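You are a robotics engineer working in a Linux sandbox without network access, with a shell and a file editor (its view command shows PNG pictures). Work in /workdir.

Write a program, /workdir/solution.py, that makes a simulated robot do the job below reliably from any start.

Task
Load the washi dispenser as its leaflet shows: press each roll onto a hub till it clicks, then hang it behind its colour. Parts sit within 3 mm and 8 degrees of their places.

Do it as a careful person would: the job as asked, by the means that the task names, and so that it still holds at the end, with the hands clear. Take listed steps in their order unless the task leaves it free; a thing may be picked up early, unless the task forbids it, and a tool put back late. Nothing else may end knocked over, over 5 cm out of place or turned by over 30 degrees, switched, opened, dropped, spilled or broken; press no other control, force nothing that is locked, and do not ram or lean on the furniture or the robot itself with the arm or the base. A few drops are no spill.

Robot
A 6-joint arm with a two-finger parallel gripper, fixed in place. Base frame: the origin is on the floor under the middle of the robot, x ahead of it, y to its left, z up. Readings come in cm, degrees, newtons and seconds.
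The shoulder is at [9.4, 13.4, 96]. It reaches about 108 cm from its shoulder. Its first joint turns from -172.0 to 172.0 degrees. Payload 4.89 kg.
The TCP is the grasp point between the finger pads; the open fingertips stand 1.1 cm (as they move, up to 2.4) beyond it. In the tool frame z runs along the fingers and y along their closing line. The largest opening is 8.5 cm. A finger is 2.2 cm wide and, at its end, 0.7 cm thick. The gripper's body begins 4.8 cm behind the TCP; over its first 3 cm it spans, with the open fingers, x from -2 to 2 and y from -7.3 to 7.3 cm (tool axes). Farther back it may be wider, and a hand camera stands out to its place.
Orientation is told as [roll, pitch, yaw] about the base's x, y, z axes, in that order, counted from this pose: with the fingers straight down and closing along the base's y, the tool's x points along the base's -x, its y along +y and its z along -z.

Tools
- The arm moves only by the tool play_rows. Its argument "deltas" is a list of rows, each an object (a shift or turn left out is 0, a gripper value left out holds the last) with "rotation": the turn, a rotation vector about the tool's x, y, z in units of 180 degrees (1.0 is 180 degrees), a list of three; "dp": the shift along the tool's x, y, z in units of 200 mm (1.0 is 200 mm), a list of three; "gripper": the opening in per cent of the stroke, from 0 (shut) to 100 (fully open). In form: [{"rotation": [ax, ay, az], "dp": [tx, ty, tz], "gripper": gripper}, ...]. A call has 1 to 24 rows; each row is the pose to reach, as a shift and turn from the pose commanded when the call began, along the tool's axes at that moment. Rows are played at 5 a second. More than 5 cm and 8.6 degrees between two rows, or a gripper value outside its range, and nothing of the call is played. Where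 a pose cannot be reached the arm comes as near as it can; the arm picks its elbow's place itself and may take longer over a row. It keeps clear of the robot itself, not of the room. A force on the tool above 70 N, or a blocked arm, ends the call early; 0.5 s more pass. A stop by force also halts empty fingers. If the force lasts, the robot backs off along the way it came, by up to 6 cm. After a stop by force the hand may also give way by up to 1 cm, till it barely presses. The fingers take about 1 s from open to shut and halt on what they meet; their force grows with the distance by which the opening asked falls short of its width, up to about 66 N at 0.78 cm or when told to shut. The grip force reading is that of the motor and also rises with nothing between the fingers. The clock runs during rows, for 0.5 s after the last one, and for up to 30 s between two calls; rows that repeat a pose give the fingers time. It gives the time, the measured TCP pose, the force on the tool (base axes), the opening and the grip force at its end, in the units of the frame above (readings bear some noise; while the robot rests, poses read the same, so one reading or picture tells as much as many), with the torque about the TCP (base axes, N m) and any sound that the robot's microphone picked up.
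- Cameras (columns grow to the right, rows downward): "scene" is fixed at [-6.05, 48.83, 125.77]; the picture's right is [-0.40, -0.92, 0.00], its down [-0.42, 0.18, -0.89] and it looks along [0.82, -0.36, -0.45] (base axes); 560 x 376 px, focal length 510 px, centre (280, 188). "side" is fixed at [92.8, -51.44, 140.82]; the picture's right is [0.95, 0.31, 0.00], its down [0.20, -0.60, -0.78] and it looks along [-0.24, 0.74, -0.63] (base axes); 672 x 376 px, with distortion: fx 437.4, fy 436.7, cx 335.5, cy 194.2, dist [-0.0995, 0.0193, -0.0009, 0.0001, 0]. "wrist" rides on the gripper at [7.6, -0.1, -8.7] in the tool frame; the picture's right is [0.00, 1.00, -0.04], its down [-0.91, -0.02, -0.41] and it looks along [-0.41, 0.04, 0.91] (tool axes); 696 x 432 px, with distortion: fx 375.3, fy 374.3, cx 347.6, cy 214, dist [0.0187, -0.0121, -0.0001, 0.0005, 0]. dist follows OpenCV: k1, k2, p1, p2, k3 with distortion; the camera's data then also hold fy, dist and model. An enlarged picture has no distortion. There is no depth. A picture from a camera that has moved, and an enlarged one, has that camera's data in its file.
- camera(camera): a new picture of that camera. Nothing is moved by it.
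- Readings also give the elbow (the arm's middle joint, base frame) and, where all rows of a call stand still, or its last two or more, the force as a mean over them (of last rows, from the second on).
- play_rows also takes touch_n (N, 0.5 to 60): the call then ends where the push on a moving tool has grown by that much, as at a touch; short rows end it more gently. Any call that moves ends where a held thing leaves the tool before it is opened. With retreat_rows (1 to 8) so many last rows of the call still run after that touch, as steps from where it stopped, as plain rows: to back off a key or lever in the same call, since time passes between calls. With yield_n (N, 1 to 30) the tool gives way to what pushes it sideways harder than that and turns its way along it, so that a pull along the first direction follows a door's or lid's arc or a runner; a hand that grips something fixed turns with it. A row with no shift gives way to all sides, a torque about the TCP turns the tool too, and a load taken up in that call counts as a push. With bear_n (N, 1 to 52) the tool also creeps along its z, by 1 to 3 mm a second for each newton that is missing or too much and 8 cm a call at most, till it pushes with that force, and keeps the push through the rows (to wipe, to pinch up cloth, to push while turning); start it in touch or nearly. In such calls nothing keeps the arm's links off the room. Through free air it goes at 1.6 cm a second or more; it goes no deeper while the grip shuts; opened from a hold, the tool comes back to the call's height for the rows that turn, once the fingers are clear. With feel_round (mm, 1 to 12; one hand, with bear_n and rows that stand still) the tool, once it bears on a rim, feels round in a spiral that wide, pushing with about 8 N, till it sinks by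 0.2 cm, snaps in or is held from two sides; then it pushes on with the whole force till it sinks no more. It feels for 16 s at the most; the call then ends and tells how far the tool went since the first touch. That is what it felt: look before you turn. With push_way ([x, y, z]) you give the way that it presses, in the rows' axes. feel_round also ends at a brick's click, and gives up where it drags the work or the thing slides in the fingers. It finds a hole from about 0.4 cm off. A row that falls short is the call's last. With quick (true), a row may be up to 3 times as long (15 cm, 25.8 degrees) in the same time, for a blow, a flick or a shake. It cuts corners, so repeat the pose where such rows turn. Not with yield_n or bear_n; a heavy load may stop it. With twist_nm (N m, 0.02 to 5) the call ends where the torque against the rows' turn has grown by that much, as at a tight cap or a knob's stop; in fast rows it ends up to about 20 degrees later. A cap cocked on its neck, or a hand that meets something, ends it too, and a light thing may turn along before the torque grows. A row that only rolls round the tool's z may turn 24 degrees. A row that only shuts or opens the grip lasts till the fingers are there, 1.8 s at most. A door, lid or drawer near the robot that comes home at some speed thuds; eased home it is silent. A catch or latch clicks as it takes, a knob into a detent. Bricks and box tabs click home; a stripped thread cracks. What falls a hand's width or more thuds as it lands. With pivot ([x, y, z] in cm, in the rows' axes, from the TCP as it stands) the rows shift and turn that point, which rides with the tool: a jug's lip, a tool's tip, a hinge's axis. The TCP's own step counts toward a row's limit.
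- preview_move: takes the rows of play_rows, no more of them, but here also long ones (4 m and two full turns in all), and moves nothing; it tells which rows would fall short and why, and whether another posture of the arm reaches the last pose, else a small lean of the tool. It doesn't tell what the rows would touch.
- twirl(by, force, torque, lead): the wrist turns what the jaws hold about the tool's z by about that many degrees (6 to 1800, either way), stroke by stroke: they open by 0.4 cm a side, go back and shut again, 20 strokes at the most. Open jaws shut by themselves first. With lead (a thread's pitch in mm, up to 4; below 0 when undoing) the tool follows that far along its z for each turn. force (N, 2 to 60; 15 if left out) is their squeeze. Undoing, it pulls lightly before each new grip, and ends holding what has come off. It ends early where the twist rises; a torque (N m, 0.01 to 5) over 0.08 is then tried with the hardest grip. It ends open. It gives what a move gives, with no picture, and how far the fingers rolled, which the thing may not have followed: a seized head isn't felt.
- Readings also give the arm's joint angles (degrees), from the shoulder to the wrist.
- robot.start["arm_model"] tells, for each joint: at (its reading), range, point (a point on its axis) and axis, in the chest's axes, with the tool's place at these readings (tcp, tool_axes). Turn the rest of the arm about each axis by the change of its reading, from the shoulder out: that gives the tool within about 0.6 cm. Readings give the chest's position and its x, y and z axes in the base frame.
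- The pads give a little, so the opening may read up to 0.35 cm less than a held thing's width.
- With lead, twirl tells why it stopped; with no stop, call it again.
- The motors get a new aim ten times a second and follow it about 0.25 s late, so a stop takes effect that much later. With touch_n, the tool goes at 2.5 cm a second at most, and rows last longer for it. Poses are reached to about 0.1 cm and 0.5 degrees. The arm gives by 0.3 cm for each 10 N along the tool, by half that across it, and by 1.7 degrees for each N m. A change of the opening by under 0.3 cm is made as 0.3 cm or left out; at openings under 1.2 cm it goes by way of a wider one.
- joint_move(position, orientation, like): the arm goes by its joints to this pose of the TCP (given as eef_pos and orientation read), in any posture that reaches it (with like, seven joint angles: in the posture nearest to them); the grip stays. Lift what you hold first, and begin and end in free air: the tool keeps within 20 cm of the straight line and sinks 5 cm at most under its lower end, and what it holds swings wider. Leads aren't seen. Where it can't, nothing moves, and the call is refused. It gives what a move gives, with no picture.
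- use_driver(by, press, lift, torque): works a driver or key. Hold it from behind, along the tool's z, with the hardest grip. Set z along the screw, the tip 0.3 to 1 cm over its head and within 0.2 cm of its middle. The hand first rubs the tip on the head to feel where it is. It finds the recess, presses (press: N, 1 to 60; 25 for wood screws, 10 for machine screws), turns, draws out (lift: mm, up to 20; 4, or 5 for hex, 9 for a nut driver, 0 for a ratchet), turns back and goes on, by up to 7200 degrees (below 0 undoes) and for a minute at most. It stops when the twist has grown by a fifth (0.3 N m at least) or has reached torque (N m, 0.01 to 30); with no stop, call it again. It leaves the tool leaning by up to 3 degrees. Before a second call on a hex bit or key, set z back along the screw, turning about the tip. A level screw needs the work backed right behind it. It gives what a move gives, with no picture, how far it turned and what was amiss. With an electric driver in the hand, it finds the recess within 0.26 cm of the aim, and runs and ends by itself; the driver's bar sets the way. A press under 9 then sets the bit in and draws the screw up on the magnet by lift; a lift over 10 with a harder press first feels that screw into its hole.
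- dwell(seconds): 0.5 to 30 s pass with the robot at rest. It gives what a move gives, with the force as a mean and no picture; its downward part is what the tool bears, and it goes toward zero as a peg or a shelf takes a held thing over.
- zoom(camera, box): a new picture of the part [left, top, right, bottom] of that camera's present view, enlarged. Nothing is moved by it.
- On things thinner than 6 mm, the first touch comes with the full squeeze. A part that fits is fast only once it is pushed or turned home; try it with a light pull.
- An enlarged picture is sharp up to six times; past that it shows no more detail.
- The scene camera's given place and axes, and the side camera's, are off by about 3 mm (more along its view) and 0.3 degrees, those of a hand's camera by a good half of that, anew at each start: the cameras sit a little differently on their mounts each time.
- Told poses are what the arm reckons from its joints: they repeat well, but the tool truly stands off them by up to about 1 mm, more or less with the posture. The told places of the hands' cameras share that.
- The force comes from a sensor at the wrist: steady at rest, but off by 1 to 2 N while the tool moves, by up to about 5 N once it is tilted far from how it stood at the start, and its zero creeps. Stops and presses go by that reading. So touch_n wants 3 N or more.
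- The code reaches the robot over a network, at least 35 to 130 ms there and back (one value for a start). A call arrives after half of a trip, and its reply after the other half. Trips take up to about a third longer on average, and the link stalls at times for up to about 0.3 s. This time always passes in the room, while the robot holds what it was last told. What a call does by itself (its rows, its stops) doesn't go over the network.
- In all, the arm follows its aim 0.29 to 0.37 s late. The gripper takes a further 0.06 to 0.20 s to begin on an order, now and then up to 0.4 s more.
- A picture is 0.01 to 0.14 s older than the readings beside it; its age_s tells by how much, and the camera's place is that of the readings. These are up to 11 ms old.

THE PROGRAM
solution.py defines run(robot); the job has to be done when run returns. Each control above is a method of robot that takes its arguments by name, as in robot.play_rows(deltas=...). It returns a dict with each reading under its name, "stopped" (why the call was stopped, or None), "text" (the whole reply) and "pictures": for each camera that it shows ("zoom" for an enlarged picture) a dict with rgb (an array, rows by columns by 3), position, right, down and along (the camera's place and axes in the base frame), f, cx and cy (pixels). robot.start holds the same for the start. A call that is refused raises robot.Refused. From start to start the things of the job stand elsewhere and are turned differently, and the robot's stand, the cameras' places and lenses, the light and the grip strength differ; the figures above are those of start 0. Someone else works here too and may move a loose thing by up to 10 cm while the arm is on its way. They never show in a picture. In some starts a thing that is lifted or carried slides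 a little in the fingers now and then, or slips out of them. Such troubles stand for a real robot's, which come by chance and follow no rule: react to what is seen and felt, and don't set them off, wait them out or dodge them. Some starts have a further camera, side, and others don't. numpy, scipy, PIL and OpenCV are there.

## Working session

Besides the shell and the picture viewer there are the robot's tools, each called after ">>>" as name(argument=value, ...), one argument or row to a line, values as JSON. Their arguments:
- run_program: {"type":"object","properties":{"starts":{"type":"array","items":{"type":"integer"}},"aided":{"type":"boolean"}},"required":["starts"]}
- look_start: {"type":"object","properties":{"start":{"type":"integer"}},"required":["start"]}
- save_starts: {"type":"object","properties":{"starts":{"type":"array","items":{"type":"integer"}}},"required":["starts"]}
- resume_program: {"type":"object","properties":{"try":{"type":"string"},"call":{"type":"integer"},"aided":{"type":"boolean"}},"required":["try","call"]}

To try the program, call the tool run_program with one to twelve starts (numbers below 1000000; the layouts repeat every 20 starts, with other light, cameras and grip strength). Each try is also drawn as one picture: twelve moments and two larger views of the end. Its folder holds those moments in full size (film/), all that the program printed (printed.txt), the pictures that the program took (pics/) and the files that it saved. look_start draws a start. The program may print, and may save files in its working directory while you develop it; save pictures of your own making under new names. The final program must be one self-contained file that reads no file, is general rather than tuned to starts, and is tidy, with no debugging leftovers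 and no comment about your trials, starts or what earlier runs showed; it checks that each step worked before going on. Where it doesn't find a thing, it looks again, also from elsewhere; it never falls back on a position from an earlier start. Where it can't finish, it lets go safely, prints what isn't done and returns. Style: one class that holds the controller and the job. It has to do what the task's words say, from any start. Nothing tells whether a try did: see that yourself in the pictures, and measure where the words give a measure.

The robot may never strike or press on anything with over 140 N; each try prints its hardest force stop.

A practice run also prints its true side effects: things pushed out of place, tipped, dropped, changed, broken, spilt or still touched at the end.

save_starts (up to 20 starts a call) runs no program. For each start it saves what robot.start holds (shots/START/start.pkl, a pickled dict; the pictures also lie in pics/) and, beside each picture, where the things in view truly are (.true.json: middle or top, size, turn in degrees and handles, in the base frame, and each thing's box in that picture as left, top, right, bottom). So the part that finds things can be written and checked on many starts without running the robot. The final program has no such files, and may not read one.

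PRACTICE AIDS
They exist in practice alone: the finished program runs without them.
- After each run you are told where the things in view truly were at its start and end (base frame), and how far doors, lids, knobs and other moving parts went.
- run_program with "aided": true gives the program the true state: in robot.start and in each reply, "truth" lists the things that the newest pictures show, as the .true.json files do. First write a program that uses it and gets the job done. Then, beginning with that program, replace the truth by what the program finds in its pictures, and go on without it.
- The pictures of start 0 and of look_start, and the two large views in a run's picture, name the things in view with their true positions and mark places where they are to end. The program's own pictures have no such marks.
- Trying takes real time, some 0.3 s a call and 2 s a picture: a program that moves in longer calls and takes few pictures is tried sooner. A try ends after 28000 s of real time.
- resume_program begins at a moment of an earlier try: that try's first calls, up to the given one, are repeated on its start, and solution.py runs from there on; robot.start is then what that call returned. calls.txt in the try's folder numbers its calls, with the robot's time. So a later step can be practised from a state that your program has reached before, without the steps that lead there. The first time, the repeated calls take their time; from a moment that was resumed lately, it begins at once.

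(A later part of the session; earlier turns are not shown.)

```bash
cd /workdir && sed -n 420,900p dev/main.py
```

```text
        flat = cv2.undistortPoints(np.float64(pixels).reshape(-1, 1, 2) + 0.5, matrix, view.get("dist"))[:, 0]
        return unit(np.column_stack([flat, np.ones(len(flat))]) @ self.camera_pose(view)[1].T)

    def silhouette(self, view, bodies):
        """Mask of the pixels that these convex bodies cover."""
        mask = np.zeros(view["rgb"].shape[:2], np.uint8)
        for points in bodies:
            cv2.fillConvexPoly(mask, cv2.convexHull(np.int32(self.project(view, points).round())), 1)
        return mask

    def unhidden(self, view, boards=()):
        """Mask of the pixels that show neither the hand nor these boards."""
        ahead = [points[unit(points - view["position"]) @ view["along"] > 0.5] for points in boards]
        return np.float32(1 - self.silhouette(view, [*view["hand"], *filter(len, ahead)]))

    def look(self):
        position, axes = self.measured_pose()
        middles, halves = self.hand_boxes(self.reply["width"])
        hand = [position + (m + CORNERS * (h + 0.1)) @ axes.T for m, h in zip(middles[:7], halves)]
        return dict(self.robot.camera(camera="wrist")["pictures"]["wrist"], hand=hand)

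    def enlarge(self, view, points):
        """An enlarged picture of these points, in the colours of the plain one."""
        size = np.array(view["rgb"].shape[1::-1])
        pixels = self.project(view, points).clip(0, size)
        share = np.clip((np.ptp(pixels, axis=0) / size).max() + 0.05, 1 / 6, 1)
        corner = np.clip((pixels.min(axis=0) + pixels.max(axis=0) - share * size) / 2, 0, size - share * size)
        left, top, right, bottom = (int(v) for v in (*corner, *(corner + share * size)))
        close = self.robot.zoom(camera="wrist", box=[left, top, right, bottom])["pictures"]["zoom"]
        tint = view["rgb"][top:bottom, left:right].mean(axis=(0, 1)) / close["rgb"].mean(axis=(0, 1))
        return dict(close, rgb=np.float32(close["rgb"] * tint), hand=view["hand"])

    def likeness(self, view, shade):
        """How much each pixel looks like a roll's colour, like "pure orange", "wood" or "dark"."""
        rgb = cv2.GaussianBlur(view["rgb"] * self.gains, (0, 0), 0.7)
        if shade == "dark":
            return -np.log(rgb[..., 0] + 8)
        tone = chroma(rgb)
        hue = HUES.get(shade, HUES["orange"])
        span = 45 if shade in ("green", "blue") else 29
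        least = {"pure orange": 2.0, "orange": 1.2, "red": 0.8}.get(shade, 0.35) * self.wood
        off = abs(np.angle(tone * np.exp(-1j * math.radians(hue)), deg=True))
        return np.float32((2 - 2 * off / span).clip(0, 1) * ((abs(tone) - least) / (0.5 * self.wood)).clip(0, 1))

    def spots(self, views, shade, centre, axis, reach, inside, outside, alone=False):
        """Places on a plane, best first, where a shade fills one band of radii but not the others.

        With `alone`, wide expanses of the shade, such as a wooden floor, don't count.
        """
        cell = max(0.1, reach / 250, inside[1] / 20)
        border = max(band[1] for band in outside)
        line = np.arange(-round((reach + border) / cell), round((reach + border) / cell) + 1) * cell
        plane = (centre + lattice(line, line, 0) @ frame(axis).T).reshape(len(line), len(line), 3)
        near = line[abs(line) <= border]
        radii = np.hypot(*np.meshgrid(near, near))
        kernels = [np.float32((radii >= low) & (radii <= high)) for low, high in (inside, *outside)]
        total, count = 0.0, 0.0
        for view in views:
            pixels = self.project(view, plane)
            seen = np.float32(sample(self.unhidden(view, self.boards if reach > 3 else ()), pixels) > 0.99)
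            values = sample(self.likeness(view, shade), pixels) * seen
            if alone:
                patches = np.uint8((cv2.blur(values, (3, 3)) > 0.05) | (seen == 0))
                values *= 1 - cv2.dilate(cv2.erode(patches, np.uint8(radii < 1.25 * inside[1])), np.uint8(radii < border))
            shares = [cv2.filter2D(seen, -1, k / k.sum()) for k in kernels]
            means = [cv2.filter2D(values, -1, k / k.sum()) / share.clip(0.01) for k, share in zip(kernels, shares)]
            usable = (shares[0] > 0.6) & (np.min(shares, axis=0) > 0.3)
            total, count = total + usable * (means[0] - np.sum(means[1:], axis=0)), count + usable
        score = total / np.maximum(count, min(2, len(views))) * (np.hypot(*np.meshgrid(line, line)) <= reach)
        peaks = (score == ndimage.maximum_filter(score, int(2 * inside[1] / cell) + 3)) & (score > 0.1)
        return sorted(zip(score[peaks], plane[peaks]), key=lambda spot: -spot[0])[:8]

    def trace_edges(self, view, points, outward, along, weights, reach, error):
        """For each outline point, where the weighted colour falls most steeply outward.

        Only a fall from the full colour counts, so that the far edge of a tinted card core doesn't.
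        """
        offsets = np.linspace(-reach, reach, 41)
        pixels = self.project(view, points[:, None] + offsets[:, None] * outward[:, None], error)
        image = cv2.GaussianBlur(view["rgb"] * self.gains, (0, 0), 1.2)
        colours = sample(image, pixels)
        profile = (colours * (weights[:, None] - 0.07)).sum(axis=2)
        purity = (np.log(colours + 8) * (weights - weights.mean(axis=1, keepdims=True))[:, None]).sum(axis=2)
        purity = (purity - purity.min(axis=1, keepdims=True)) / (np.ptp(purity, axis=1, keepdims=True) + 1e-6)
        full_inside = (purity / 0.6).clip(0, 1)[:, (np.arange(41) - round(1.4 / reach)).clip(0)]
        fall = -full_inside * ndimage.gaussian_filter1d(profile, 1.5, axis=1, order=1, mode="nearest")
        seen = ndimage.minimum_filter1d(sample(self.unhidden(view), pixels), 5, axis=1) > 0.99
        rows, peak = np.arange(len(points)), (fall * seen)[:, 1:-1].argmax(axis=1) + 1
        before, at, after = (fall[rows, peak + k] for k in (-1, 0, 1))
        part = (0.5 * (before - after) / np.minimum(before - 2 * at + after, -1e-6)).clip(-1, 1)
        found = pixels[rows, peak] + part[:, None] * (pixels[rows, peak + 1] - pixels[rows, peak])
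        tangent = unit(self.project(view, points + 0.02 * along, error) - pixels[:, 20])
        drop = profile[rows, (peak - 8).clip(0)] - profile[rows, (peak + 8).clip(0, 40)]
        per_cm = view["f"] / np.linalg.norm(points.mean(axis=0) - view["position"])
        normal = np.column_stack([-tangent[:, 1], tangent[:, 0]]) / per_cm
        return found, normal, seen[:, 20] & (drop > (0.1 * colours.mean(axis=(1, 2))).clip(1, 6)), seen[:, 20]

    def fit_outline(self, views, outline, weights, guess, spread, reaches, error_of=lambda x: None):
        """Fit an outline's parameters to edges. Gives them, and the share of the outline that agrees."""
        x = guess

        def misses(trial):
            points = outline(trial)[0]
            return np.concatenate([((self.project(view, points, error_of(trial)) - found) * normal).sum(axis=1)[good]
                                   for view, (found, normal, good, _) in zip(views, edges)])

        def costs(trial):
            miss = misses(trial)
            return np.concatenate([miss / np.sqrt(1 + (miss * 8 / reach) ** 2) / 0.02, (trial - guess) / spread])

        for reach in reaches:
            edges = [self.trace_edges(view, *outline(x), weights, reach, error_of(x)) for view in views]
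            x = least_squares(costs, x, x_scale=spread, max_nfev=30).x
        in_view = max(sum(edge[3].sum() for edge in edges), 0.4 * len(weights) * len(views))
        return x, (abs(misses(x)) < 0.04).sum() / in_view

    # ------------------------------------------------------------------ finding things

    def on_dispenser(self, points):
        """Base-frame places of points given along the marks, behind them and over the table."""
        return self.dispenser[:3] + self.scale * (points - MARK_HEIGHT * UP) @ about_z(self.dispenser[3]).T

    def slot(self, colour):
        along = (self.order.index(colour) - 1.5) * PITCH
        return self.on_dispenser(np.array([along, AXLE_BACK, AXLE_HEIGHT])), about_z(self.dispenser[3])[:, 0]

    def move_dispenser(self, place):
        """Keep the dispenser's new place; the rolls in its slots ride along."""
        riders = [colour for colour in self.on_hub if self.in_slot(colour)]
        self.dispenser = place
        for colour in riders:
            self.note_place(colour, self.slot(colour))

    def seat(self, foot):
        return foot + self.scale * (FLANGE_THICKNESS + ROLL_WIDTH / 2) * UP, UP

    def at_height(self, point, height):
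        return np.array([point[0], point[1], self.table + self.scale * height])

    def balance_colours(self, views):
        """Take the bright, pale bulk of the pictures as grey."""
        pixels = np.vstack([view["rgb"][::6, ::6].reshape(-1, 3) for view in views])
        pale = pixels[(abs(chroma(pixels)) < 0.35) & (pixels.min(axis=1) > 70) & (pixels.max(axis=1) < 240)]
        if len(pale):
            self.gains = np.float32(np.median(pale.mean(axis=1, keepdims=True) / pale, axis=0))

    def find_table(self, views):
        """The table's height: that at which the views agree best on a square of dark hubs."""
        best = (0.45, None)
        for z in self.shoulder[2] - np.arange(10, 32, 1.0):
            centre = np.array([self.shoulder[0] + 25, 0, z])
            spots = self.spots(views, "dark", centre, UP, 65, (0, 1.5), [(2.3, 2.9)])
            for group in itertools.combinations(spots, 4):
                points = np.array([spot[1] for spot in group])
                sides = np.sort([np.linalg.norm(a - b) for a, b in itertools.combinations(points, 2)])
                score = np.mean([spot[0] for spot in group])
                if np.allclose(sides, HUB_SPACING * np.sqrt([1, 1, 1, 1, 2, 2]), rtol=0.13) and score > best[0]:
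                    best = (score, points.mean(axis=0), sides[:4].mean() / HUB_SPACING)
        if best[1] is None:
            return None
        _, middle, self.scale = best
        self.table = middle[2] - self.scale * BLOCK_HEIGHT
        patch = (self.at_height(middle, BLOCK_HEIGHT) + 1.5 * spokes(UP, 12))[None]
        tones = [abs(chroma(sample(view["rgb"] * self.gains, self.project(view, patch)))) for view in views
                 if sample(self.unhidden(view), self.project(view, patch)).min() > 0.99]
        if tones:
            self.wood = float(np.median(tones))
        return middle

    def find_hubs(self, views, near):
        """Find the hub block and the free hubs on it."""
        s = self.scale
        top = self.at_height(near, BLOCK_HEIGHT)
        dark = self.spots(views, "dark", top + 0.6 * UP, UP, 22, (0, 1.5 * s), [(2.3 * s, 2.9 * s)])
        for score, middle in self.spots(views, "wood", top, UP, 16, (0, 7 * s), [(9 * s, 11 * s)]):
            feet = [point - 0.6 * UP for strength, point in dark
                    if strength > 0.45 and abs(np.linalg.norm((point - middle)[:2]) - s * HUB_SPACING / 2 ** 0.5) < 1.8]
            taken = [self.rolls[colour][0] for colour in self.on_hub - {self.held}]
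            free = [foot for foot in feet if all(np.linalg.norm(foot - centre) > 2.5 for centre in taken)]
            if score > 0.25 and feet:
                middle = np.mean(feet, axis=0) if len(feet) == 4 else middle
                self.block, self.hubs = np.append(middle, bearing(feet[0] - middle) + 45), free
                return True
        return False

    def find_dispenser(self, views, near, reach):
        """Find the row of four colour marks, and the order of the colours."""
        centre = self.at_height(near, MARK_HEIGHT)
        spots = [[(*spot, colour) for spot in self.spots(views, colour, centre, UP, reach, (0, 0.5), [(1.1, 1.6)])]
                 for colour in HUES]
        steps, best = np.arange(4) - 1.5, (0.6,)
        for group in itertools.product(*spots):
            group = sorted(group, key=lambda spot, way=group[1][1] - group[0][1]: spot[1] @ way)
            scores, points, colours = zip(*group)
            middle, step = np.mean(points, axis=0), steps @ points / (steps @ steps)
            crooked = abs(middle + np.outer(steps, step) - points).max()
            if crooked < 0.5 and abs(np.linalg.norm(step) / (PITCH * self.scale) - 1) < 0.1 and sum(scores) > best[0]:
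                best = (sum(scores), middle, step, list(colours))
        if len(best) == 1:
            return False
        _, middle, step, colours = best
        if not self.order:
            self.order = colours[::max((1, -1), key=lambda way: self.ribbing(views, middle, way * step))]
        if self.order not in (colours, colours[::-1]):
            return False
        self.move_dispenser(np.append(middle, bearing(step if self.order == colours else -step)))
        return True

    def ribbing(self, views, middle, step):
        """How strongly the pictures show the edges of uprights behind marks that are `step` apart."""
        grid = lattice(np.linspace(-2, 2, 81), np.linspace(1.2, 2.1, 10), 0)[:, :2].reshape(10, 81, 2)
        patch, strengths = middle + grid @ np.array([step, np.cross(UP, step)]), [0.0]
        for view in views:
            pixels = self.project(view, patch)
            if sample(self.unhidden(view), pixels).min() > 0.99:
                edges = abs(np.diff(sample(self.likeness(view, "dark"), pixels).mean(axis=0)))
                strengths.append(edges.reshape(4, -1).sum(axis=1).min())
        return np.percentile(strengths, 70)

    def roll_spots(self, views, colour, face, axis, reach):
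        s = self.scale
        return self.spots(views, colour, face, axis, reach, (1.8 * s, 2.3 * s), [(0, 1.3 * s), (2.8 * s, 3.3 * s)])

    def find_flat_roll(self, views, colour, near, reach):
        for score, face in self.roll_spots(views, colour, self.at_height(near, ROLL_WIDTH), UP, reach)[:1]:
            if score > 0.3:
                self.rolls[colour] = self.at_height(face, ROLL_WIDTH / 2), UP
                return True
        return False

    def find_clutter(self, views):
        """Triangulate whatever stands up from the table; tall clusters become flat boards."""
        sift, matcher = cv2.SIFT_create(contrastThreshold=0.025), cv2.BFMatcher()
        features = [sift.detectAndCompute(cv2.cvtColor(view["rgb"], cv2.COLOR_RGB2GRAY),
                                          1 - self.silhouette(view, view["hand"])) for view in views]
        points = [np.zeros((0, 3))]
        for (a, (keys_a, looks_a)), (b, (keys_b, looks_b)) in itertools.combinations(zip(views, features), 2):
            base = b["position"] - a["position"]
            if not 6 < np.linalg.norm(base) < 30 or min(len(keys_a), len(keys_b)) < 2:
                continue
            pairs = [m for m, rival in matcher.knnMatch(looks_a, looks_b, k=2) if m.distance < 0.75 * rival.distance]
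            if not pairs:
                continue
            ray_a = self.rays(a, [keys_a[m.queryIdx].pt for m in pairs])
            ray_b = self.rays(b, [keys_b[m.trainIdx].pt for m in pairs])
            normal = np.cross(ray_a, ray_b)
            depth = (np.cross(base, ray_b) * normal).sum(axis=1) / (normal ** 2).sum(axis=1).clip(1e-9)
            meet = (abs(unit(normal) @ base) < 0.25) & (depth > 15) & (depth < 100)
            points.append((self.camera_pose(a)[0] + depth[:, None] * ray_a)[meet])
        points = np.vstack(points)
        points = points[(points[:, 2] > self.table + 0.8) & (points[:, 2] < self.table + 36)]
        points = points[cKDTree(points).query_ball_point(points, 2.0, return_length=True) >= 4]
        self.boards, faces = [], []
        while (board := self.fit_board(points[points[:, 2] > self.table + 7])) is not None:
            across, upward = np.linspace(0, 1, 35), np.linspace(0, 1, 25)
            face = board[0] + lattice(across, upward, 0)[:, :2] @ (board[1:3] - board[0])
            stand = [np.linspace(top, self.at_height(2 * top - foot, 0), 20)
                     for foot, top in zip(np.linspace(*board[:2], 20)[1:-1], np.linspace(*board[2:], 20)[1:-1])]
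            points = points[cKDTree(face).query(points)[0] > 2.5]
            self.boards.append(face)
            faces += [face, *stand]
        low = points[points[:, 2] < self.table + 7]
        low = np.unique(np.round(low / 0.4), axis=0) * 0.4
        self.clutter = np.vstack([*faces, *(low + 0.6 * side for side in spokes(UP, 4))])

    def fit_board(self, points):
        """Corners of the largest leaning board among these points, feet first; None if there is none."""
        if len(points) < 25:
            return None
        tree, random, on = cKDTree(points), np.random.default_rng(0), points[:0]
        for seed in points[random.integers(len(points), size=300)]:
            a, b = points[random.choice(tree.query_ball_point(seed, 15), 2)]
            normal = unit(np.cross(a - seed, b - seed))
            if 0.1 < abs(normal[2]) < 0.8:
                flat = points[abs((points - seed) @ normal) < 0.5]
                along = (flat - seed) @ frame(normal)[:, 1]
                line = np.sort(along)
                gaps = line[1:][np.diff(line) > 9]
                flat = flat[np.searchsorted(gaps, along, "right") == np.searchsorted(gaps, 0, "right")]
                on = max(on, flat, key=len)
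        if len(on) < 25:
            return None
        middle = on.mean(axis=0)
        normal = np.linalg.svd(on - middle, full_matrices=False)[2][2]
        downhill, level, _ = frame(normal).T
        sides, slopes = (on - middle) @ level, (on - middle) @ downhill
        foot = (self.table - middle[2]) / min(downhill[2], -0.5)
        return np.array([middle + slope * downhill + side * level
                         for slope in (foot, slopes.min() - 2.5) for side in (sides.min() - 2, sides.max() + 2)])

    def marks_outline(self, x):
        """Edge points of the marks, with their normals and tangents, for (place, bearing, scale)."""
        long_sides = lattice(np.linspace(-0.28, 0.28, 4) * MARK_LENGTH, [-MARK_WIDTH / 2, MARK_WIDTH / 2], 0)
        short_sides = lattice([-MARK_LENGTH / 2, MARK_LENGTH / 2], np.linspace(-0.18, 0.18, 4) * MARK_WIDTH, 0)
        points = np.vstack([np.vstack([long_sides, short_sides]) + (i * PITCH, 0, 0) for i in np.arange(4) - 1.5])
        outward = np.tile(np.sign(np.vstack([long_sides * (0, 1, 0), short_sides * (1, 0, 0)])), (4, 1))
        turn = about_z(x[3]).T
        return x[:3] + x[4] * points @ turn, outward @ turn, np.cross(UP, outward @ turn)

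    def marks_weights(self):
        return np.repeat([hue_weights(colour) for colour in self.order], 16, axis=0)

    def measure_dispenser(self, view, height_spread=0.05):
        """Refine the dispenser's place. Gives the enlarged picture, or None if the marks aren't there."""
        guess = np.append(self.dispenser, self.scale)
        close = self.enlarge(view, self.on_dispenser(lattice([-6.2, 6.2], [-1, 1], MARK_HEIGHT)))
        x, agreed = self.fit_outline([close], self.marks_outline, self.marks_weights(), guess,
                                     np.array([1, 1, height_spread, 10, 1e-5]), (0.8, 0.4, 0.15))
        if agreed < 0.45:
            return None
        self.move_dispenser(x[:4])
        return close

    def measure_hub(self, view, foot):
        """The exact place of the hub near `foot`, from the rim of its flange; None if there is none."""
        s = self.scale
        spots = self.spots([view], "dark", foot + 0.6 * UP, UP, 2.0, (0, 1.5 * s), [(2.3 * s, 2.9 * s)])
        rim = spokes(UP, 72)
        facing = rim @ unit((view["position"] - foot) * (1, 1, 0))
        rim, facing = rim[facing > -0.25], facing[facing > -0.25]
        shape = s * (FLANGE_RADIUS * rim + np.outer(facing < 0, FLANGE_THICKNESS * UP))
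        for guess in [foot] + [point - 0.6 * UP for _, point in spots[:1]]:
            x, agreed = self.fit_outline([view], lambda x: (x + shape, rim, np.cross(UP, rim)),
                                         np.tile([-1, 0, 0.6], (len(rim), 1)), guess, np.array([1, 1, 0.001]),
                                         (0.7, 0.3, 0.15))
            if agreed > 0.6:
                return x
        return None

    def face_in_view(self, view, place):
        centre, axis = place
        return centre + self.scale * ROLL_WIDTH / 2 * np.sign((view["position"] - centre) @ axis) * axis

    def fit_face(self, views, colour, place, loose):
        """Fit the rims of the face in view. Unless the roll is `loose`, the face stays in its plane."""
        (centre, axis), s, eye = place, self.scale, views[0]["position"]
        side = np.sign((eye - centre) @ axis)
        flanged = colour in self.on_hub and side < 0
        axes = frame(side * axis)
        ring = spokes(UP, 60)
        facing = ring @ unit((eye - centre) @ axes)
        outer = ring[facing < 0.1]
        inner = FLANGE_RADIUS * ring + np.outer(facing < 0, FLANGE_THICKNESS * UP) if flanged else CORE_RADIUS * ring
        shape = s * (np.vstack([inner, ROLL_RADIUS * outer]) + ROLL_WIDTH / 2 * UP)
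        outward = np.vstack([-ring, outer])

        def turned(x):
            return axes @ cv2.Rodrigues(np.radians([x[3], x[4], 0]))[0]

        def outline(x):
            turn = turned(x).T
            return centre + axes @ x[:3] + shape @ turn, outward @ turn, np.cross(UP, outward) @ turn

        spread = np.array([1, 1, 1, 15, 15] if loose else [1, 1, 0.01, 0.1, 0.1])
        x, agreed = self.fit_outline(views, outline, np.tile(hue_weights(colour), (len(shape), 1)),
                                     np.zeros(5), spread, (0.5, 0.3, 0.2, 0.12))
        return (centre + axes @ x[:3], side * turned(x)[:, 2]), agreed

    def measure_roll(self, views, colour, guesses, loose):
        """A roll's exact place, from guesses with the likeliest first; None if it isn't there."""
        best, most = None, 0.6
        for rank, (centre, axis) in enumerate(guesses):
            face = self.face_in_view(views[0], (centre, axis))
            for point in [spot[1] for spot in self.roll_spots(views[:1], colour, face, axis, 2.0)[:1]] + [face]:
                place, agreed = self.fit_face(views, colour, (centre + point - face, axis), loose)
                if agreed > 0.9:
                    return place
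                if agreed - 0.01 * rank > most:
                    best, most = place, agreed - 0.01 * rank
        return best

    def held_place(self):
        position, axes = self.measured_pose()
        return position + axes @ self.in_hand[0], axes @ self.in_hand[1]

    def hull(self, place, margin):
        """Points on the two rims of a roll that is larger by `margin` on all sides."""
        centre, axis = place
        rim = centre + (self.scale * ROLL_RADIUS + margin) * spokes(axis, 24)
        return np.vstack([rim + side * (self.scale * ROLL_WIDTH / 2 + margin) * axis for side in (1, -1)])

    def shows_dome(self, view, place):
        """Whether the face in view shows the pale card core with a dark hub in it."""
        radii = np.arange(0.5, 1.8, 0.04)
        rings = self.face_in_view(view, place) + self.scale * radii[:, None, None] * spokes(place[1], 36)
        light = sample(np.float32(view["rgb"]), self.project(view, rings)).min(axis=2) + 5
        return np.median(light[radii > 1.45].max(axis=0)) > 1.55 * np.median(light[radii < 1.35])

    def measure_held(self, view):
        """See how the roll sits in the fingers now."""
        position, axes = self.measured_pose()
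        centre, _ = self.held_place()
        close = self.enlarge(view, self.hull(self.held_place(), 1.0))
        guesses = [(centre, axes @ about_y(turn) @ self.in_hand[1]) for turn in (0, -15, 15, -30, 30, -45, 45)]
        place = self.measure_roll([close], self.held, guesses, loose=True)
        if place is None:
            raise RuntimeError("can't make out the roll in the fingers")
        self.in_hand = (place[0] - position) @ axes, place[1] @ axes

    def fit_body(self, views, shade, centre, axes):
        """The place at which a whole roll best covers a shade in the views; None if the match is poor."""
        maps = []
        for view in views:
            size = 2 * int(0.25 * view["f"] / np.linalg.norm(view["position"] - centre)) + 1
            filled = cv2.morphologyEx(self.likeness(view, shade), cv2.MORPH_CLOSE, np.ones((size, size)))
            maps.append(cv2.GaussianBlur((filled - 0.4) * self.unhidden(view), (0, 0), size / 5))
        ring, wall = spokes(UP, 36), ROLL_RADIUS - CORE_RADIUS
        bands = [(ROLL_RADIUS, height * ROLL_WIDTH / 8, ring, ROLL_WIDTH / 4) for height in (-3, -1, 1, 3)]
        bands += [(CORE_RADIUS + share * wall, side * ROLL_WIDTH / 2, np.tile(side * UP, (36, 1)), wall / 2)
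                  for side in (1, -1) for share in (0.25, 0.75)]
        shape = self.scale * np.vstack([radius * ring + height * UP for radius, height, _, _ in bands])
        normals = np.vstack([band[2] for band in bands])
        areas = np.repeat([radius * width for radius, _, _, width in bands], 36)
        blind = (len(views) == 1) * unit(views[0]["position"] - centre)  # a single view tells no depth

        def uncovered(x, mean=False):
            turn = frame(unit(x[3:])).T
            points, total, area = x[:3] + shape @ turn, 0.0, 0.0
            for view, values in zip(views, maps):
                shown = areas * (normals @ turn * unit(view["position"] - points)).sum(axis=1).clip(0)
                total, area = total - shown @ sample(values, self.project(view, points[None]))[0], area + shown.sum()
            strain = (np.linalg.norm(x[3:]) - 2) ** 2 + 50 * ((x[:3] - centre) @ blind) ** 2
            return total / area if mean else total + strain

        starts = sorted((np.append(centre, 2 * axis) for axis in axes), key=uncovered)[:5]
        fits = [minimize(uncovered, x, method="Nelder-Mead",
                         options={"initial_simplex": x + 0.6 * np.eye(7, 6), "xatol": 0.02, "fatol": 0.1})
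                for x in starts]
        x = min(fits, key=lambda fit: fit.fun).x
        place = x[:3], unit(x[3:])
        wide, tight = [self.hull(place, 1.2)], [self.hull(place, 0.4)]
        around = [values[self.silhouette(view, wide) > self.silhouette(view, tight)]
                  for view, values in zip(views, maps)]
        return place if max(uncovered(x, mean=True), np.concatenate([[0], *around]).mean()) < -0.2 else None

    # ------------------------------------------------------------------ looking round

    def scan(self, headings, radius, tilt):
        """Pictures from an arc round the robot, high over everything on the table."""
        views = []
        for heading in sorted(headings, reverse=bool(bearing(self.aim[0] - self.shoulder) > np.mean(headings))):
            axes = about_z(heading) @ about_y(self.lens_slant - tilt) @ FINGERS_DOWN
            position = self.shoulder + about_z(heading) @ (radius, 0, 28) - axes @ self.lens
            if self.room(position, axes, self.reply["width"], True) > 1.2:
                self.travel((position, axes))
                views.append(self.look())
        return views

    def viewpoint(self, target, distance, tilt, heading, aside):
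        """A free pose from which the camera sees a point, as nearly as may be from the wished side."""
        changes = itertools.product(range(-180, 180, 15), range(-30, 51, 10), (0, 6, 12, 20))
        for swing, lean, back in sorted(changes, key=lambda c: abs(c[0]) / 3 + abs(c[1]) + 2 * c[2]):
            axes = about_z(heading + swing) @ about_y(SIGHT - tilt - lean) @ FINGERS_DOWN
            eye = target - (distance + back) * axes @ about_y(-SIGHT)[:, 2] + aside * axes[:, 1]
            position = eye - axes @ self.lens
            line = np.linspace(eye, target + 9 * unit(eye - target), 10)
            if self.room(position, axes, self.reply["width"], True) > 1.4 and self.obstacles.query(line)[0].min() > 2:
                return position, axes
        raise RuntimeError("no free place to look from")

    def look_at(self, target, distance=22.0, tilt=10.0, turn=0.0, aside=0.0):
        self.map_obstacles()
        self.travel(self.viewpoint(target, distance, tilt, bearing(target - self.shoulder) + turn, aside))
        return self.look()

    def survey(self):
        """Find the table, the kit and whatever else stands about."""
        self.opening = 8.5
        self.shift(max(0, self.shoulder[2] + 19 - self.aim[0][2]) * UP)
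        for headings, radius in ((range(-70, 51, 20), 40), (range(-120, 121, 15), 48), (range(-90, 91, 15), 36)):
            views = self.scan(headings, radius, 18)
            self.balance_colours(views)
            block = self.find_table(views)
            if block is None:
                continue
            views += self.scan(bearing(block - self.shoulder) + np.arange(-52, 53, 13), radius + 18, 30)
            self.find_clutter(views)
            self.order = []
            if self.find_hubs(views, block) and self.find_dispenser(views, block, 50):
                first_seen = self.dispenser
                if self.calibrate():
```

```bash
cd /workdir && sed -n 900,1420p dev/main.py
```

```text
                if self.calibrate():
                    break
        else:
            raise RuntimeError("the hubs and the dispenser were not found")
        self.find_clutter(views)
        self.find_hubs(views, block)
        self.lost = {colour for colour in self.order if not self.find_flat_roll(views, colour, self.dispenser, 60)}
        clutter, self.clutter = self.clutter, self.clutter[:0]
        for place in (first_seen, self.dispenser):
            self.move_dispenser(place)
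            self.map_obstacles()
            clutter = clutter[self.obstacles.query(clutter)[0] > 2.2]
        self.clutter = clutter

    def calibrate(self):
        """From the marks seen from all round: the kit's size, the table's height and the camera's offsets."""
        stands = [(26, 5, 0, 11), (26, 5, 0, -11), (20, 25, -160), (20, 30, -80), (20, 5), (20, 30, 10), (20, 25, 100)]
        sightings = []
        for stand in 2 * stands:
            before, close = self.dispenser, None
            view = self.look_at(before[:3], *stand)
            if self.find_dispenser([view], before, 18):
                close = self.measure_dispenser(view, 0.5)
            else:
                self.search_dispenser()
            if np.linalg.norm((self.dispenser - before)[:2]) > 2:
                sightings = []
            sightings.append((close, self.dispenser[:3]))
            if len(sightings) == len(stands):
                break
        views = [close for close, _ in sightings if close]
        if len(views) < 3:
            return False
        eyes = np.array([view["position"] for view in views])
        sights = [middle for close, middle in sightings if close] - eyes
        middle = crossing(eyes, unit(sights))
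        scale = self.scale * np.mean(np.linalg.norm(middle - eyes, axis=1) / np.linalg.norm(sights, axis=1))
        guess = np.concatenate([middle, [self.dispenser[3], scale], np.zeros(6)])
        spread = np.array([2, 2, 2, 10, 0.05, 0.1, 0.1, 0.25, 0.1, 0.1, 0.1])
        x, agreed = self.fit_outline(views, self.marks_outline, self.marks_weights(), guess, spread,
                                     (0.8, 0.5, 0.3, 0.15, 0.15), lambda x: x[5:])
        if agreed < 0.75:
            return False
        self.dispenser, self.scale, self.lens_error = x[:4], x[4], x[5:]
        self.table = x[2] - self.scale * MARK_HEIGHT
        return True

    def inspect_roll(self, colour, near, turn):
        """Look at a spot from three sides, and find how the roll lies there; None if it doesn't."""
        views = [self.enlarge(self.look_at(near, 22, 32, turn + more), near + 3.4 * CORNERS) for more in (-120, 0, 120)]
        axes = [UP, *spokes(UP, 24)[:12], *unit(UP + 0.6 * spokes(UP, 8))]
        place = next(filter(None, (self.fit_body(views, shade, near, axes) for shade in shades(colour))), None)
        if place is None:
            return None
        centre, axis = place
        slants = np.array([unit(view["position"] - centre) @ axis for view in views])
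        frontal = np.argmax(abs(slants))
        side = np.sign(slants[frontal])
        facing = [views[i] for i in np.argsort(-side * slants) if side * slants[i] > 0.4 or i == frontal]
        flanged = colour in self.on_hub and not self.shows_dome(views[frontal], place)
        place = centre, (-side if flanged else side) * axis
        return self.measure_roll(facing, colour, [place], loose=True) or place

    def note_place(self, colour, place):
        """Keep where a roll was seen. In its slot, the notches tell its place better than the pictures do."""
        last_axis = self.rolls.get(colour, place)[1]
        self.rolls[colour] = place
        if colour in self.on_hub and self.in_slot(colour):
            centre, along = self.slot(colour)
            self.rolls[colour] = centre, math.copysign(1, along @ last_axis) * along

    def likely_places(self, views, colour, last, reach):
        """Distinct places that show a roll's colour, the strong and the near ones first."""
        from_afar = shades(colour) + ["wood"] * (colour == "orange")  # its stripes blur to a pale tone
        blobs = [spot for shade, height in itertools.product(from_afar, (1.2, 2.6, 4.2, 6.0)) for spot in
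                 self.spots(views, shade, self.at_height(last, height), UP, reach, (0, 2.3), [(3.3, 4.0)], alone=True)]
        given = []
        for _, point in sorted(blobs, key=lambda spot: np.linalg.norm(spot[1] - last) / (4 * reach) - spot[0]):
            if all(np.linalg.norm((point - other)[:2]) > 4 for other in given):
                given.append(point)
                yield point

    def search_roll(self, colour):
        """Find a roll again: round its last place first, then over the whole table."""
        last = self.rolls.get(colour, [self.dispenser[:3]])[0]
        turn = next(self.search_turns)
        self.grip(8.5)
        for reach in (20, 60):
            if reach == 20:
                views = [self.look_at(last, 36, 5, turn + more, aside) for more, aside in ((0, -9), (0, 9), (90, 0))]
            else:
                headings = bearing(last - self.shoulder) + np.arange(-45, 46, 15)
                views = self.scan(headings, 40, 15) + self.scan(headings, 60, 25)
            for point in itertools.islice(self.likely_places(views, colour, last, reach), 4):
                place = self.inspect_roll(colour, point, turn)
                if place is not None:
                    self.note_place(colour, place)
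                    self.lost.discard(colour)
                    return
        raise RuntimeError("the roll is nowhere to be seen")

    def square_to_dispenser(self, target):
        """The turn with which a look at this point has the row of slots across the picture."""
        return (self.dispenser[3] - bearing(target - self.shoulder)) % 180 - 90

    def search_hubs(self):
        self.find_hubs([self.look_at(self.block[:3], 40, 5, turn) for turn in (-60, 60)], self.block)

    def search_dispenser(self):
        views = [self.look_at(self.dispenser[:3], 40, 5, turn) for turn in (60, -60)]
        if self.find_dispenser(views, self.dispenser, 20):
            marks = self.dispenser[:3]
            self.measure_dispenser(self.look_at(marks, 24, 5, self.square_to_dispenser(marks)))

    def check_hung(self, colours):
        """Look over the dispenser from its front and its back; rolls that aren't in their slots count as lost."""
        for _ in range(2):
            slots = np.vstack([self.hull(self.slot(colour), 1.2) for colour in colours])
            middle, before, views, closes = slots.mean(axis=0), self.dispenser, [], []
            for tilt in (-15, 30):
                views.append(self.look_at(middle, 22, tilt, self.square_to_dispenser(middle)))
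                closes.append(self.enlarge(views[-1], slots))
            if self.find_dispenser(views, before, 15):
                self.measure_dispenser(views[-1])
            if np.linalg.norm((self.dispenser - before)[:2]) < 0.8:
                break
        for colour in colours:
            centre, axis = self.slot(colour)
            place = self.fit_body(closes, colour, centre, [axis])
            self.note_place(colour, place or self.rolls[colour])
            if place is None or not self.in_slot(colour):
                self.lost.add(colour)

    # ------------------------------------------------------------------ planning grasps

    def jaws(self):
        """The opening with which a roll is approached and left."""
        return 2 * ROLL_RADIUS * self.scale + 1.1

    def way_out(self, axes):
        return axes @ (3.5 * axes[2, 0], 0, 3.5 * axes[2, 2] - 4.5)

    def merit(self, pose):
        """How good a pose is for taking or leaving a roll: room first, then a short way there."""
        position, axes = pose
        least = 1.5
        for offset in [np.zeros(3), 4 * UP, *np.outer([0.2, 0.5, 1], self.way_out(axes)), 9 * UP]:
            least = min(least, self.room(position + offset, axes, self.jaws()))
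            if least < 0:
                return least
        return least - abs(self.joints_of(*pose) - np.take(self.reply["joint angles"], self.joint_numbers)).max() / 1500

    def lowest_corner(self, position, axes):
        """The height of the fingertips' lowest corner, when they hold a roll."""
        radius = ROLL_RADIUS * self.scale
        return position[2] + fingertip(2 * radius) * axes[2, 2] - abs(axes[2, :2]) @ (PAD_HALF_WIDTH, radius + 0.7)

    def grasp_pose(self, place, spin, lean):
        """The pads on the roll's rim, the fingers leaning off its axis with the camera on the upper side."""
        centre, axis = place
        axes = frame(-axis) @ about_z(spin) @ about_y(lean)
        position = centre - (fingertip(2 * ROLL_RADIUS * self.scale) - 1.3) * axes[:, 2]
        on_block = abs((centre - self.block[:3]) @ about_z(self.block[3]))[:2].max() < BLOCK_SIDE / 2 * self.scale
        lack = max(0, (self.block[2] if on_block else self.table) + 0.2 - self.lowest_corner(position, axes))
        return position + min(lack / max(axis[2], 0.1), 1.15) * axis, axes

    def placing_pose(self, in_hand, place, spin):
        (centre, axis), across = in_hand, np.array([0.0, 1.0, 0.0])
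        across = unit(across - axis[1] * axis)
        axes = frame(place[1]) @ about_z(spin) @ np.array([np.cross(across, axis), across, axis])
        return place[0] - axes @ centre, axes

    def plan_placing(self, in_hand, place):
        """The best turn about the roll's axis for leaving it at a place, with its merit."""
        if place[1][2] > 0.7:
            options = [(spin, 0) for spin in range(0, 360, 10)]
        else:
            options = [(half + off, abs(off) / 25) for half in (0, 180) for off in (0, -8, 8, -16, 16)]
        return max((self.merit(self.placing_pose(in_hand, place, spin)) - cost, spin) for spin, cost in options)

    def plan_grasp(self, place, goal, sided):
        """The best grasp that also lets the roll be left at `goal`, with its merit and the roll's axis.

        A roll that isn't `sided` may be left either way round.
        """
        best = (-math.inf, None, None)
        for side, lean in itertools.product((1, -1), (0, 10, 20, 30, 40, 50, 55, 60, 65, 70, 80, 90)):
            if side * place[1][2] < -0.5:
                continue
            poses = [self.grasp_pose((place[0], side * place[1]), spin, lean) for spin in range(0, 360, 10)]
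            merits = [self.merit(pose) - abs(pose[1][2, 1]) for pose in poses]
            (position, axes), cost = poses[np.argmax(merits)], lean / 100 * goal[1][2]
            if max(merits) - cost > best[0]:
                axis = place[1] if sided else side * place[1]
                leaving, _ = self.plan_placing(((place[0] - position) @ axes, axis @ axes), goal)
                if min(max(merits), leaving) - cost > best[0] and min(max(merits), leaving) > 0.2:
                    best = (min(max(merits), leaving) - cost, (position, axes), axis)
        return best

    def best_hub(self):
        """The free hub that leaves most room for taking a roll off it from the side."""
        if not self.hubs:
            raise RuntimeError("no free hub")
        return max(self.hubs, key=lambda foot: sum(max(0, self.merit(self.grasp_pose(self.seat(foot), spin, 65)))
                                                   for spin in range(0, 360, 10)))

    def plan_pick(self, colour):
        """The grasp for a roll's next move, and the roll's axis for that move.

        Where the hand can't hang it as the leaflet shows, it hangs it the other way round first:
        from there it can be taken from above and turned.
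        """
        if colour in self.on_hub:
            centre, axis = self.slot(colour)
            goals = [((centre, axis), 0)] + [((centre, -axis), 0.55)] * (not self.in_slot(colour))
        else:
            goals = [(self.seat(self.best_hub()), 0)]
        plans = [(self.plan_grasp(self.rolls[colour], goal, colour in self.on_hub), cost) for goal, cost in goals]
        (_, pose, axis), _ = max(plans, key=lambda plan: plan[0][0] - plan[1])
        if pose is None:
            self.barred = []
            raise RuntimeError("no free grasp")
        return pose, axis

    # ------------------------------------------------------------------ handling rolls

    def sight_roll(self, colour):
        """From just over a roll, refine its place. Tells whether it was made out."""
        centre, axis = self.rolls[colour]
        close = self.enlarge(self.look(), self.hull((centre, axis), 1.2))
        if self.in_slot(colour):
            place, across = self.fit_body([close], colour, centre, [axis]), self.aim[1][:, 1]
            place = place and (centre + across * ((place[0] - centre) @ across), axis)
        else:
            place = self.measure_roll([close], colour, [(centre, axis)], loose=False)
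        self.rolls[colour] = place or (centre, axis)
        return place is not None

    def pick(self, colour, just_seen):
        """Take a roll by its rim and lift it."""
        self.map_obstacles(without=colour)
        centre = self.rolls[colour][0]
        (position, axes), axis = self.plan_pick(colour)
        self.rolls[colour] = centre, axis
        self.map_obstacles()
        self.opening = self.jaws()
        self.travel((position + self.way_out(axes), axes))
        if not self.sight_roll(colour) and not just_seen:
            raise RuntimeError("the roll isn't where it was")
        position = position + self.rolls[colour][0] - centre
        self.settle_at((position + 0.8 * self.way_out(axes), axes))
        try:
            self.close_on(colour, (position, axes))
        except RuntimeError:
            if just_seen and self.opening > 0:
                self.barred.append((position, axes))
            self.let_go()
            raise
        (position, axes), (centre, axis) = self.measured_pose(), self.rolls[colour]
        self.held, self.in_hand = colour, ((centre - position) @ axes * (1, 0, 1), unit(axis @ axes * (1, 0, 1)))
        self.fallen.discard(colour)
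        self.shift(4 * UP, step=0.6, rest=0)
        if self.is_loose(colour) and axis[2] > 0.9:
            self.on_hub.discard(colour)
            raise RuntimeError("the hub didn't come with the roll")

    def close_on(self, colour, pose):
        """Feel the way to a grasp, and shut the fingers gently."""
        if self.follow([pose], step=0.4, touch_n=6):
            raise RuntimeError("the fingers met something")
        diameter = 2 * ROLL_RADIUS * self.scale
        if colour in self.on_hub:
            self.aim = self.measured_pose()
            self.settle_at(pose)
            for gap in (0.35, 0.0):
                self.grip(diameter + gap)
        self.grip(0)
        if abs(self.reply["width"] - diameter) > 0.35:
            raise RuntimeError("the fingers didn't close on the roll")
        if self.is_loose(colour):
            raise RuntimeError("the roll sprang loose on its hub")

    def lower(self, place, spin, height):
        """Lower the held roll straight down. Gives how far above the place it came to rest."""
        position, axes = self.placing_pose(self.in_hand, place, spin)
        self.settle_at((position + height * UP, axes))
        for force in (4, 7, 10, 13):
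            self.shift(-(height + 0.45) * UP, step=0.25, touch_n=force)
            height = self.aim[0][2] - position[2]
            if height < 0.3:
                break
        return height

    def ease_into_notches(self, place, spin):
        """Lower the held roll till its pins lie deep in the notches. Tells whether they got there.

        A knock can spring the hub from the roll, so the flange is kept off its upright on the way in,
        and the last part goes in small steps that give way to whatever the hub brushes.
        """
        (position, axes), domeward = self.placing_pose(self.in_hand, place, spin), place[1]
        self.settle_at((position + 4.0 * UP + 0.1 * domeward, axes))
        if self.follow([(position + 2.5 * UP + 0.1 * domeward, axes)], step=0.12, touch_n=3.5):
            return False
        unloaded, height = np.array(self.reply["wrist_force"]), 1.9
        for _ in range(14):
            self.aim = self.measured_pose()
            self.play([(position + height * UP, axes)] * 4)
            push = self.reply["wrist_force"] - unloaded
            brushed = np.linalg.norm(push) > 1.2
            cramped = self.room(position + (height - 0.28) * UP, axes, self.jaws()) < 0.3
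            if height < (CAUGHT if brushed or cramped else 0.3) or push[2] > 4:
                break
            if brushed:
                position = position + 0.06 * unit(push) * (1, 1, 0)
            height -= 0.05 if brushed else 0.28
        return height < CAUGHT

    def let_go(self):
        self.held = None
        self.grip(self.jaws())
        self.shift(self.way_out(self.aim[1]), step=1.0, rest=0)

    def put_back(self):
        """Set the held roll down where it was taken up."""
        centre, axis = self.rolls[self.held]
        self.map_obstacles()
        _, spin = self.plan_placing(self.in_hand, (centre + UP, axis))
        self.travel(self.placing_pose(self.in_hand, (centre + 6 * UP, axis), spin))
        self.lower((centre, axis), spin, 4.5)
        self.let_go()

    def push_home(self, force):
        """Push down, harder step by step up to about this force, until the hub clicks."""
        start, axes = self.aim
        for _ in range(round(force / 5)):
            if self.clicked[self.in_work] or self.reply["wrist_force"][2] > force - 5:
                break
            self.play([(self.aim[0] - 6 * axes @ (GIVE * axes[2]), axes)])
        self.follow([(start, axes)], step=0.6, rest=0)

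    def note_click(self, colour):
        if self.clicked[colour]:
            self.on_hub.add(colour)
            self.hubs = [foot for foot in self.hubs if foot is not self.hub_under(colour)]

    def hub_under(self, colour):
        """The foot of the free hub that a roll has been put over, if any."""
        return next((foot for foot in self.hubs if np.linalg.norm((self.rolls[colour][0] - foot)[:2]) < 0.6), None)

    def press(self, colour):
        """Put the held roll over a hub and press it home."""
        self.map_obstacles()
        foot = self.best_hub()
        _, spin = self.plan_placing(self.in_hand, self.seat(foot + UP))
        position, axes = self.placing_pose(self.in_hand, self.seat(foot + UP), spin)
        self.travel((position - 11 * axes[:, 2], axes))
        view = self.look()
        self.measure_held(view)
        exact = self.measure_hub(self.enlarge(view, self.hull(self.seat(foot), 1.2)), foot)
        if exact is None:
            self.search_hubs()
            raise RuntimeError("the hub isn't where it was")
        foot[:] = exact
        if self.lower(self.seat(foot), spin, 3.0) > 1.3:
            self.shift(3 * UP, step=1.0)
            raise RuntimeError("the roll didn't go over the hub")
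        position, axes = self.placing_pose(self.in_hand, self.seat(foot), spin)
        if self.lowest_corner(position, axes) > foot[2]:
            self.push_home(36)
        self.rolls[colour] = self.seat(foot)
        self.let_go()
        self.note_click(colour)

    def press_with_fingertips(self, colour):
        """Press home a roll that lies over its hub."""
        self.map_obstacles(without=colour)
        self.opening = 2 * CORE_RADIUS * self.scale
        on_face = np.array([0, 0, fingertip(self.opening) + ROLL_WIDTH / 2 * self.scale]), -UP
        seat = self.rolls[colour] if colour in self.on_hub else self.seat(self.hub_under(colour))
        position, axes = self.placing_pose(on_face, seat, self.plan_placing(on_face, seat)[1])
        self.travel((position + 4 * UP, axes))
        self.settle_at((position + 2.5 * UP, axes))
        if not self.shift(-3 * UP, step=0.25, touch_n=5):
            raise RuntimeError("the roll isn't on its hub")
        self.push_home(60)
        self.shift(5 * UP, step=1.5)
        self.rolls[colour] = seat
        self.note_click(colour)
        if colour not in self.on_hub:
            self.pick(colour, just_seen=True)

    def pinch_home(self, colour):
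        """Click a hanging roll back onto its hub, by pinching it against the flange above the uprights."""
        (centre, axis), s = self.rolls[colour], self.scale
        self.map_obstacles()
        self.opening = s * (ROLL_WIDTH + FLANGE_THICKNESS) + 0.55
        height = fingertip(self.opening) + s * (PRONG_HEIGHT - AXLE_HEIGHT) + 0.2
        position = centre - s * FLANGE_THICKNESS / 2 * axis + height * UP
        axes = max((about_z(bearing(axis) + turn) @ FINGERS_DOWN for turn in (-90, 90)),
                   key=lambda option: self.merit((position + 3 * UP, option)))
        self.travel((position + 5 * UP, axes))
        self.settle_at((position + 1.6 * UP, axes))
        self.follow([(position, axes)], step=0.1, touch_n=4)
        self.grip(s * (ROLL_WIDTH + FLANGE_THICKNESS) - 0.3)
        self.grip(s * (ROLL_WIDTH + FLANGE_THICKNESS) + 0.55)
        self.shift(5 * UP, step=0.8)
        if not self.clicked[colour]:
            raise RuntimeError("the roll is loose on its hub")
        self.check_hung([colour])

    def hang(self, colour):
        """Hang the held roll behind its colour."""
        self.map_obstacles()
        centre, axis = self.slot(colour)
        for side, height in itertools.product((1, -1), (0, CAUGHT)):
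            merit, spin = self.plan_placing(self.in_hand, (centre + height * UP, side * axis))
            if merit > 0.3:
                break
        else:
            self.put_back()
            raise RuntimeError("no room to hang the roll as it is held")
        self.travel(self.placing_pose(self.in_hand, (centre + 6.5 * UP, side * axis), spin))
        view = self.look()
        self.measure_held(view)
        if self.measure_dispenser(view) is None:
            self.search_dispenser()
            raise RuntimeError("the dispenser isn't where it was")
        centre, axis = self.slot(colour)
        place = centre, side * axis
        if self.merit(self.placing_pose(self.in_hand, (centre + CAUGHT * UP, side * axis), spin)) < 0.1:
            raise RuntimeError("the roll has shifted in the fingers")
        if not self.ease_into_notches(place, spin):
            self.shift(5 * UP, step=0.8)
            raise RuntimeError("the hub didn't go into its notches")
        self.rolls[colour] = place
        self.let_go()
        self.check_hung([colour])

    # ------------------------------------------------------------------ the job

    def in_slot(self, colour):
        (centre, axis), (wanted, along) = self.rolls[colour], self.slot(colour)
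        return np.linalg.norm(centre - wanted) < 0.55 and abs(axis @ along) > math.cos(math.radians(8))

    def is_loose(self, colour):
        return colour in self.on_hub and not self.clicked[colour]

    def is_done(self, colour):
        return (self.clicked[colour] and colour not in self.lost | self.fallen | {self.held}
                and self.in_slot(colour) and self.rolls[colour][1] @ self.slot(colour)[1] > 0)

    def advance(self, colour):
        """Take the next step with a roll, from wherever it is."""
        just_seen = colour in self.lost
        if just_seen:
            self.search_roll(colour)
        if self.is_done(colour):
            return
        if self.held and self.is_loose(colour):
            self.put_back()
        elif self.held:
            (self.hang if colour in self.on_hub else self.press)(colour)
        elif self.is_loose(colour) and self.in_slot(colour):
            self.pinch_home(colour)
        elif self.is_loose(colour) and self.rolls[colour][1][2] < 0.99:
            raise RuntimeError("the roll has come off its hub")
        elif self.is_loose(colour) or (colour not in self.on_hub and self.hub_under(colour) is not None):
            self.press_with_fingertips(colour)
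        else:
            self.pick(colour, just_seen)

    def load(self, colour):
        """Work on a roll till it hangs, or till the same trouble keeps coming back."""
        self.in_work, self.barred, troubles, failed = colour, [], [], False
        for _ in range(24):
            if self.is_done(colour) or (troubles and troubles.count(troubles[-1]) > 3):
                break
            try:
                if failed and not self.held:
                    self.search_hubs()
                    self.search_dispenser()
                failed = False
                self.advance(colour)
            except (RuntimeError, self.robot.Refused) as trouble:
                print(f"{colour}: {trouble}")
                troubles.append(str(trouble))
                failed = True
                if not self.held:
                    self.lost.add(colour)
        if self.held:
            self.put_back()

    def withdraw(self):
        """Leave the hand empty and clear of the work."""
        if self.held:
            self.shift((self.table - self.aim[0][2]) * UP, step=0.5, touch_n=5)
            self.let_go()
        if self.room(self.aim[0] + 8 * UP, self.aim[1], self.reply["width"]) > 0:
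            self.shift(8 * UP)

    def run(self):
        try:
            self.survey()
            for _ in range(2):
                if not all(map(self.is_done, self.order)):
                    for colour in self.order:
                        self.load(colour)
                    self.check_hung(self.order)
        except (RuntimeError, self.robot.Refused) as trouble:
            print(f"stopping: {trouble}")
        try:
            self.withdraw()
        except (RuntimeError, self.robot.Refused) as trouble:
            print(f"the hand could not be withdrawn: {trouble}")
        left = [colour for colour in HUES if not self.is_done(colour)]
        print(f"not done: the rolls {', '.join(left)} are not hung" if left else "all four rolls are hung")


def run(robot):
    WashiLoader(robot).run()
```

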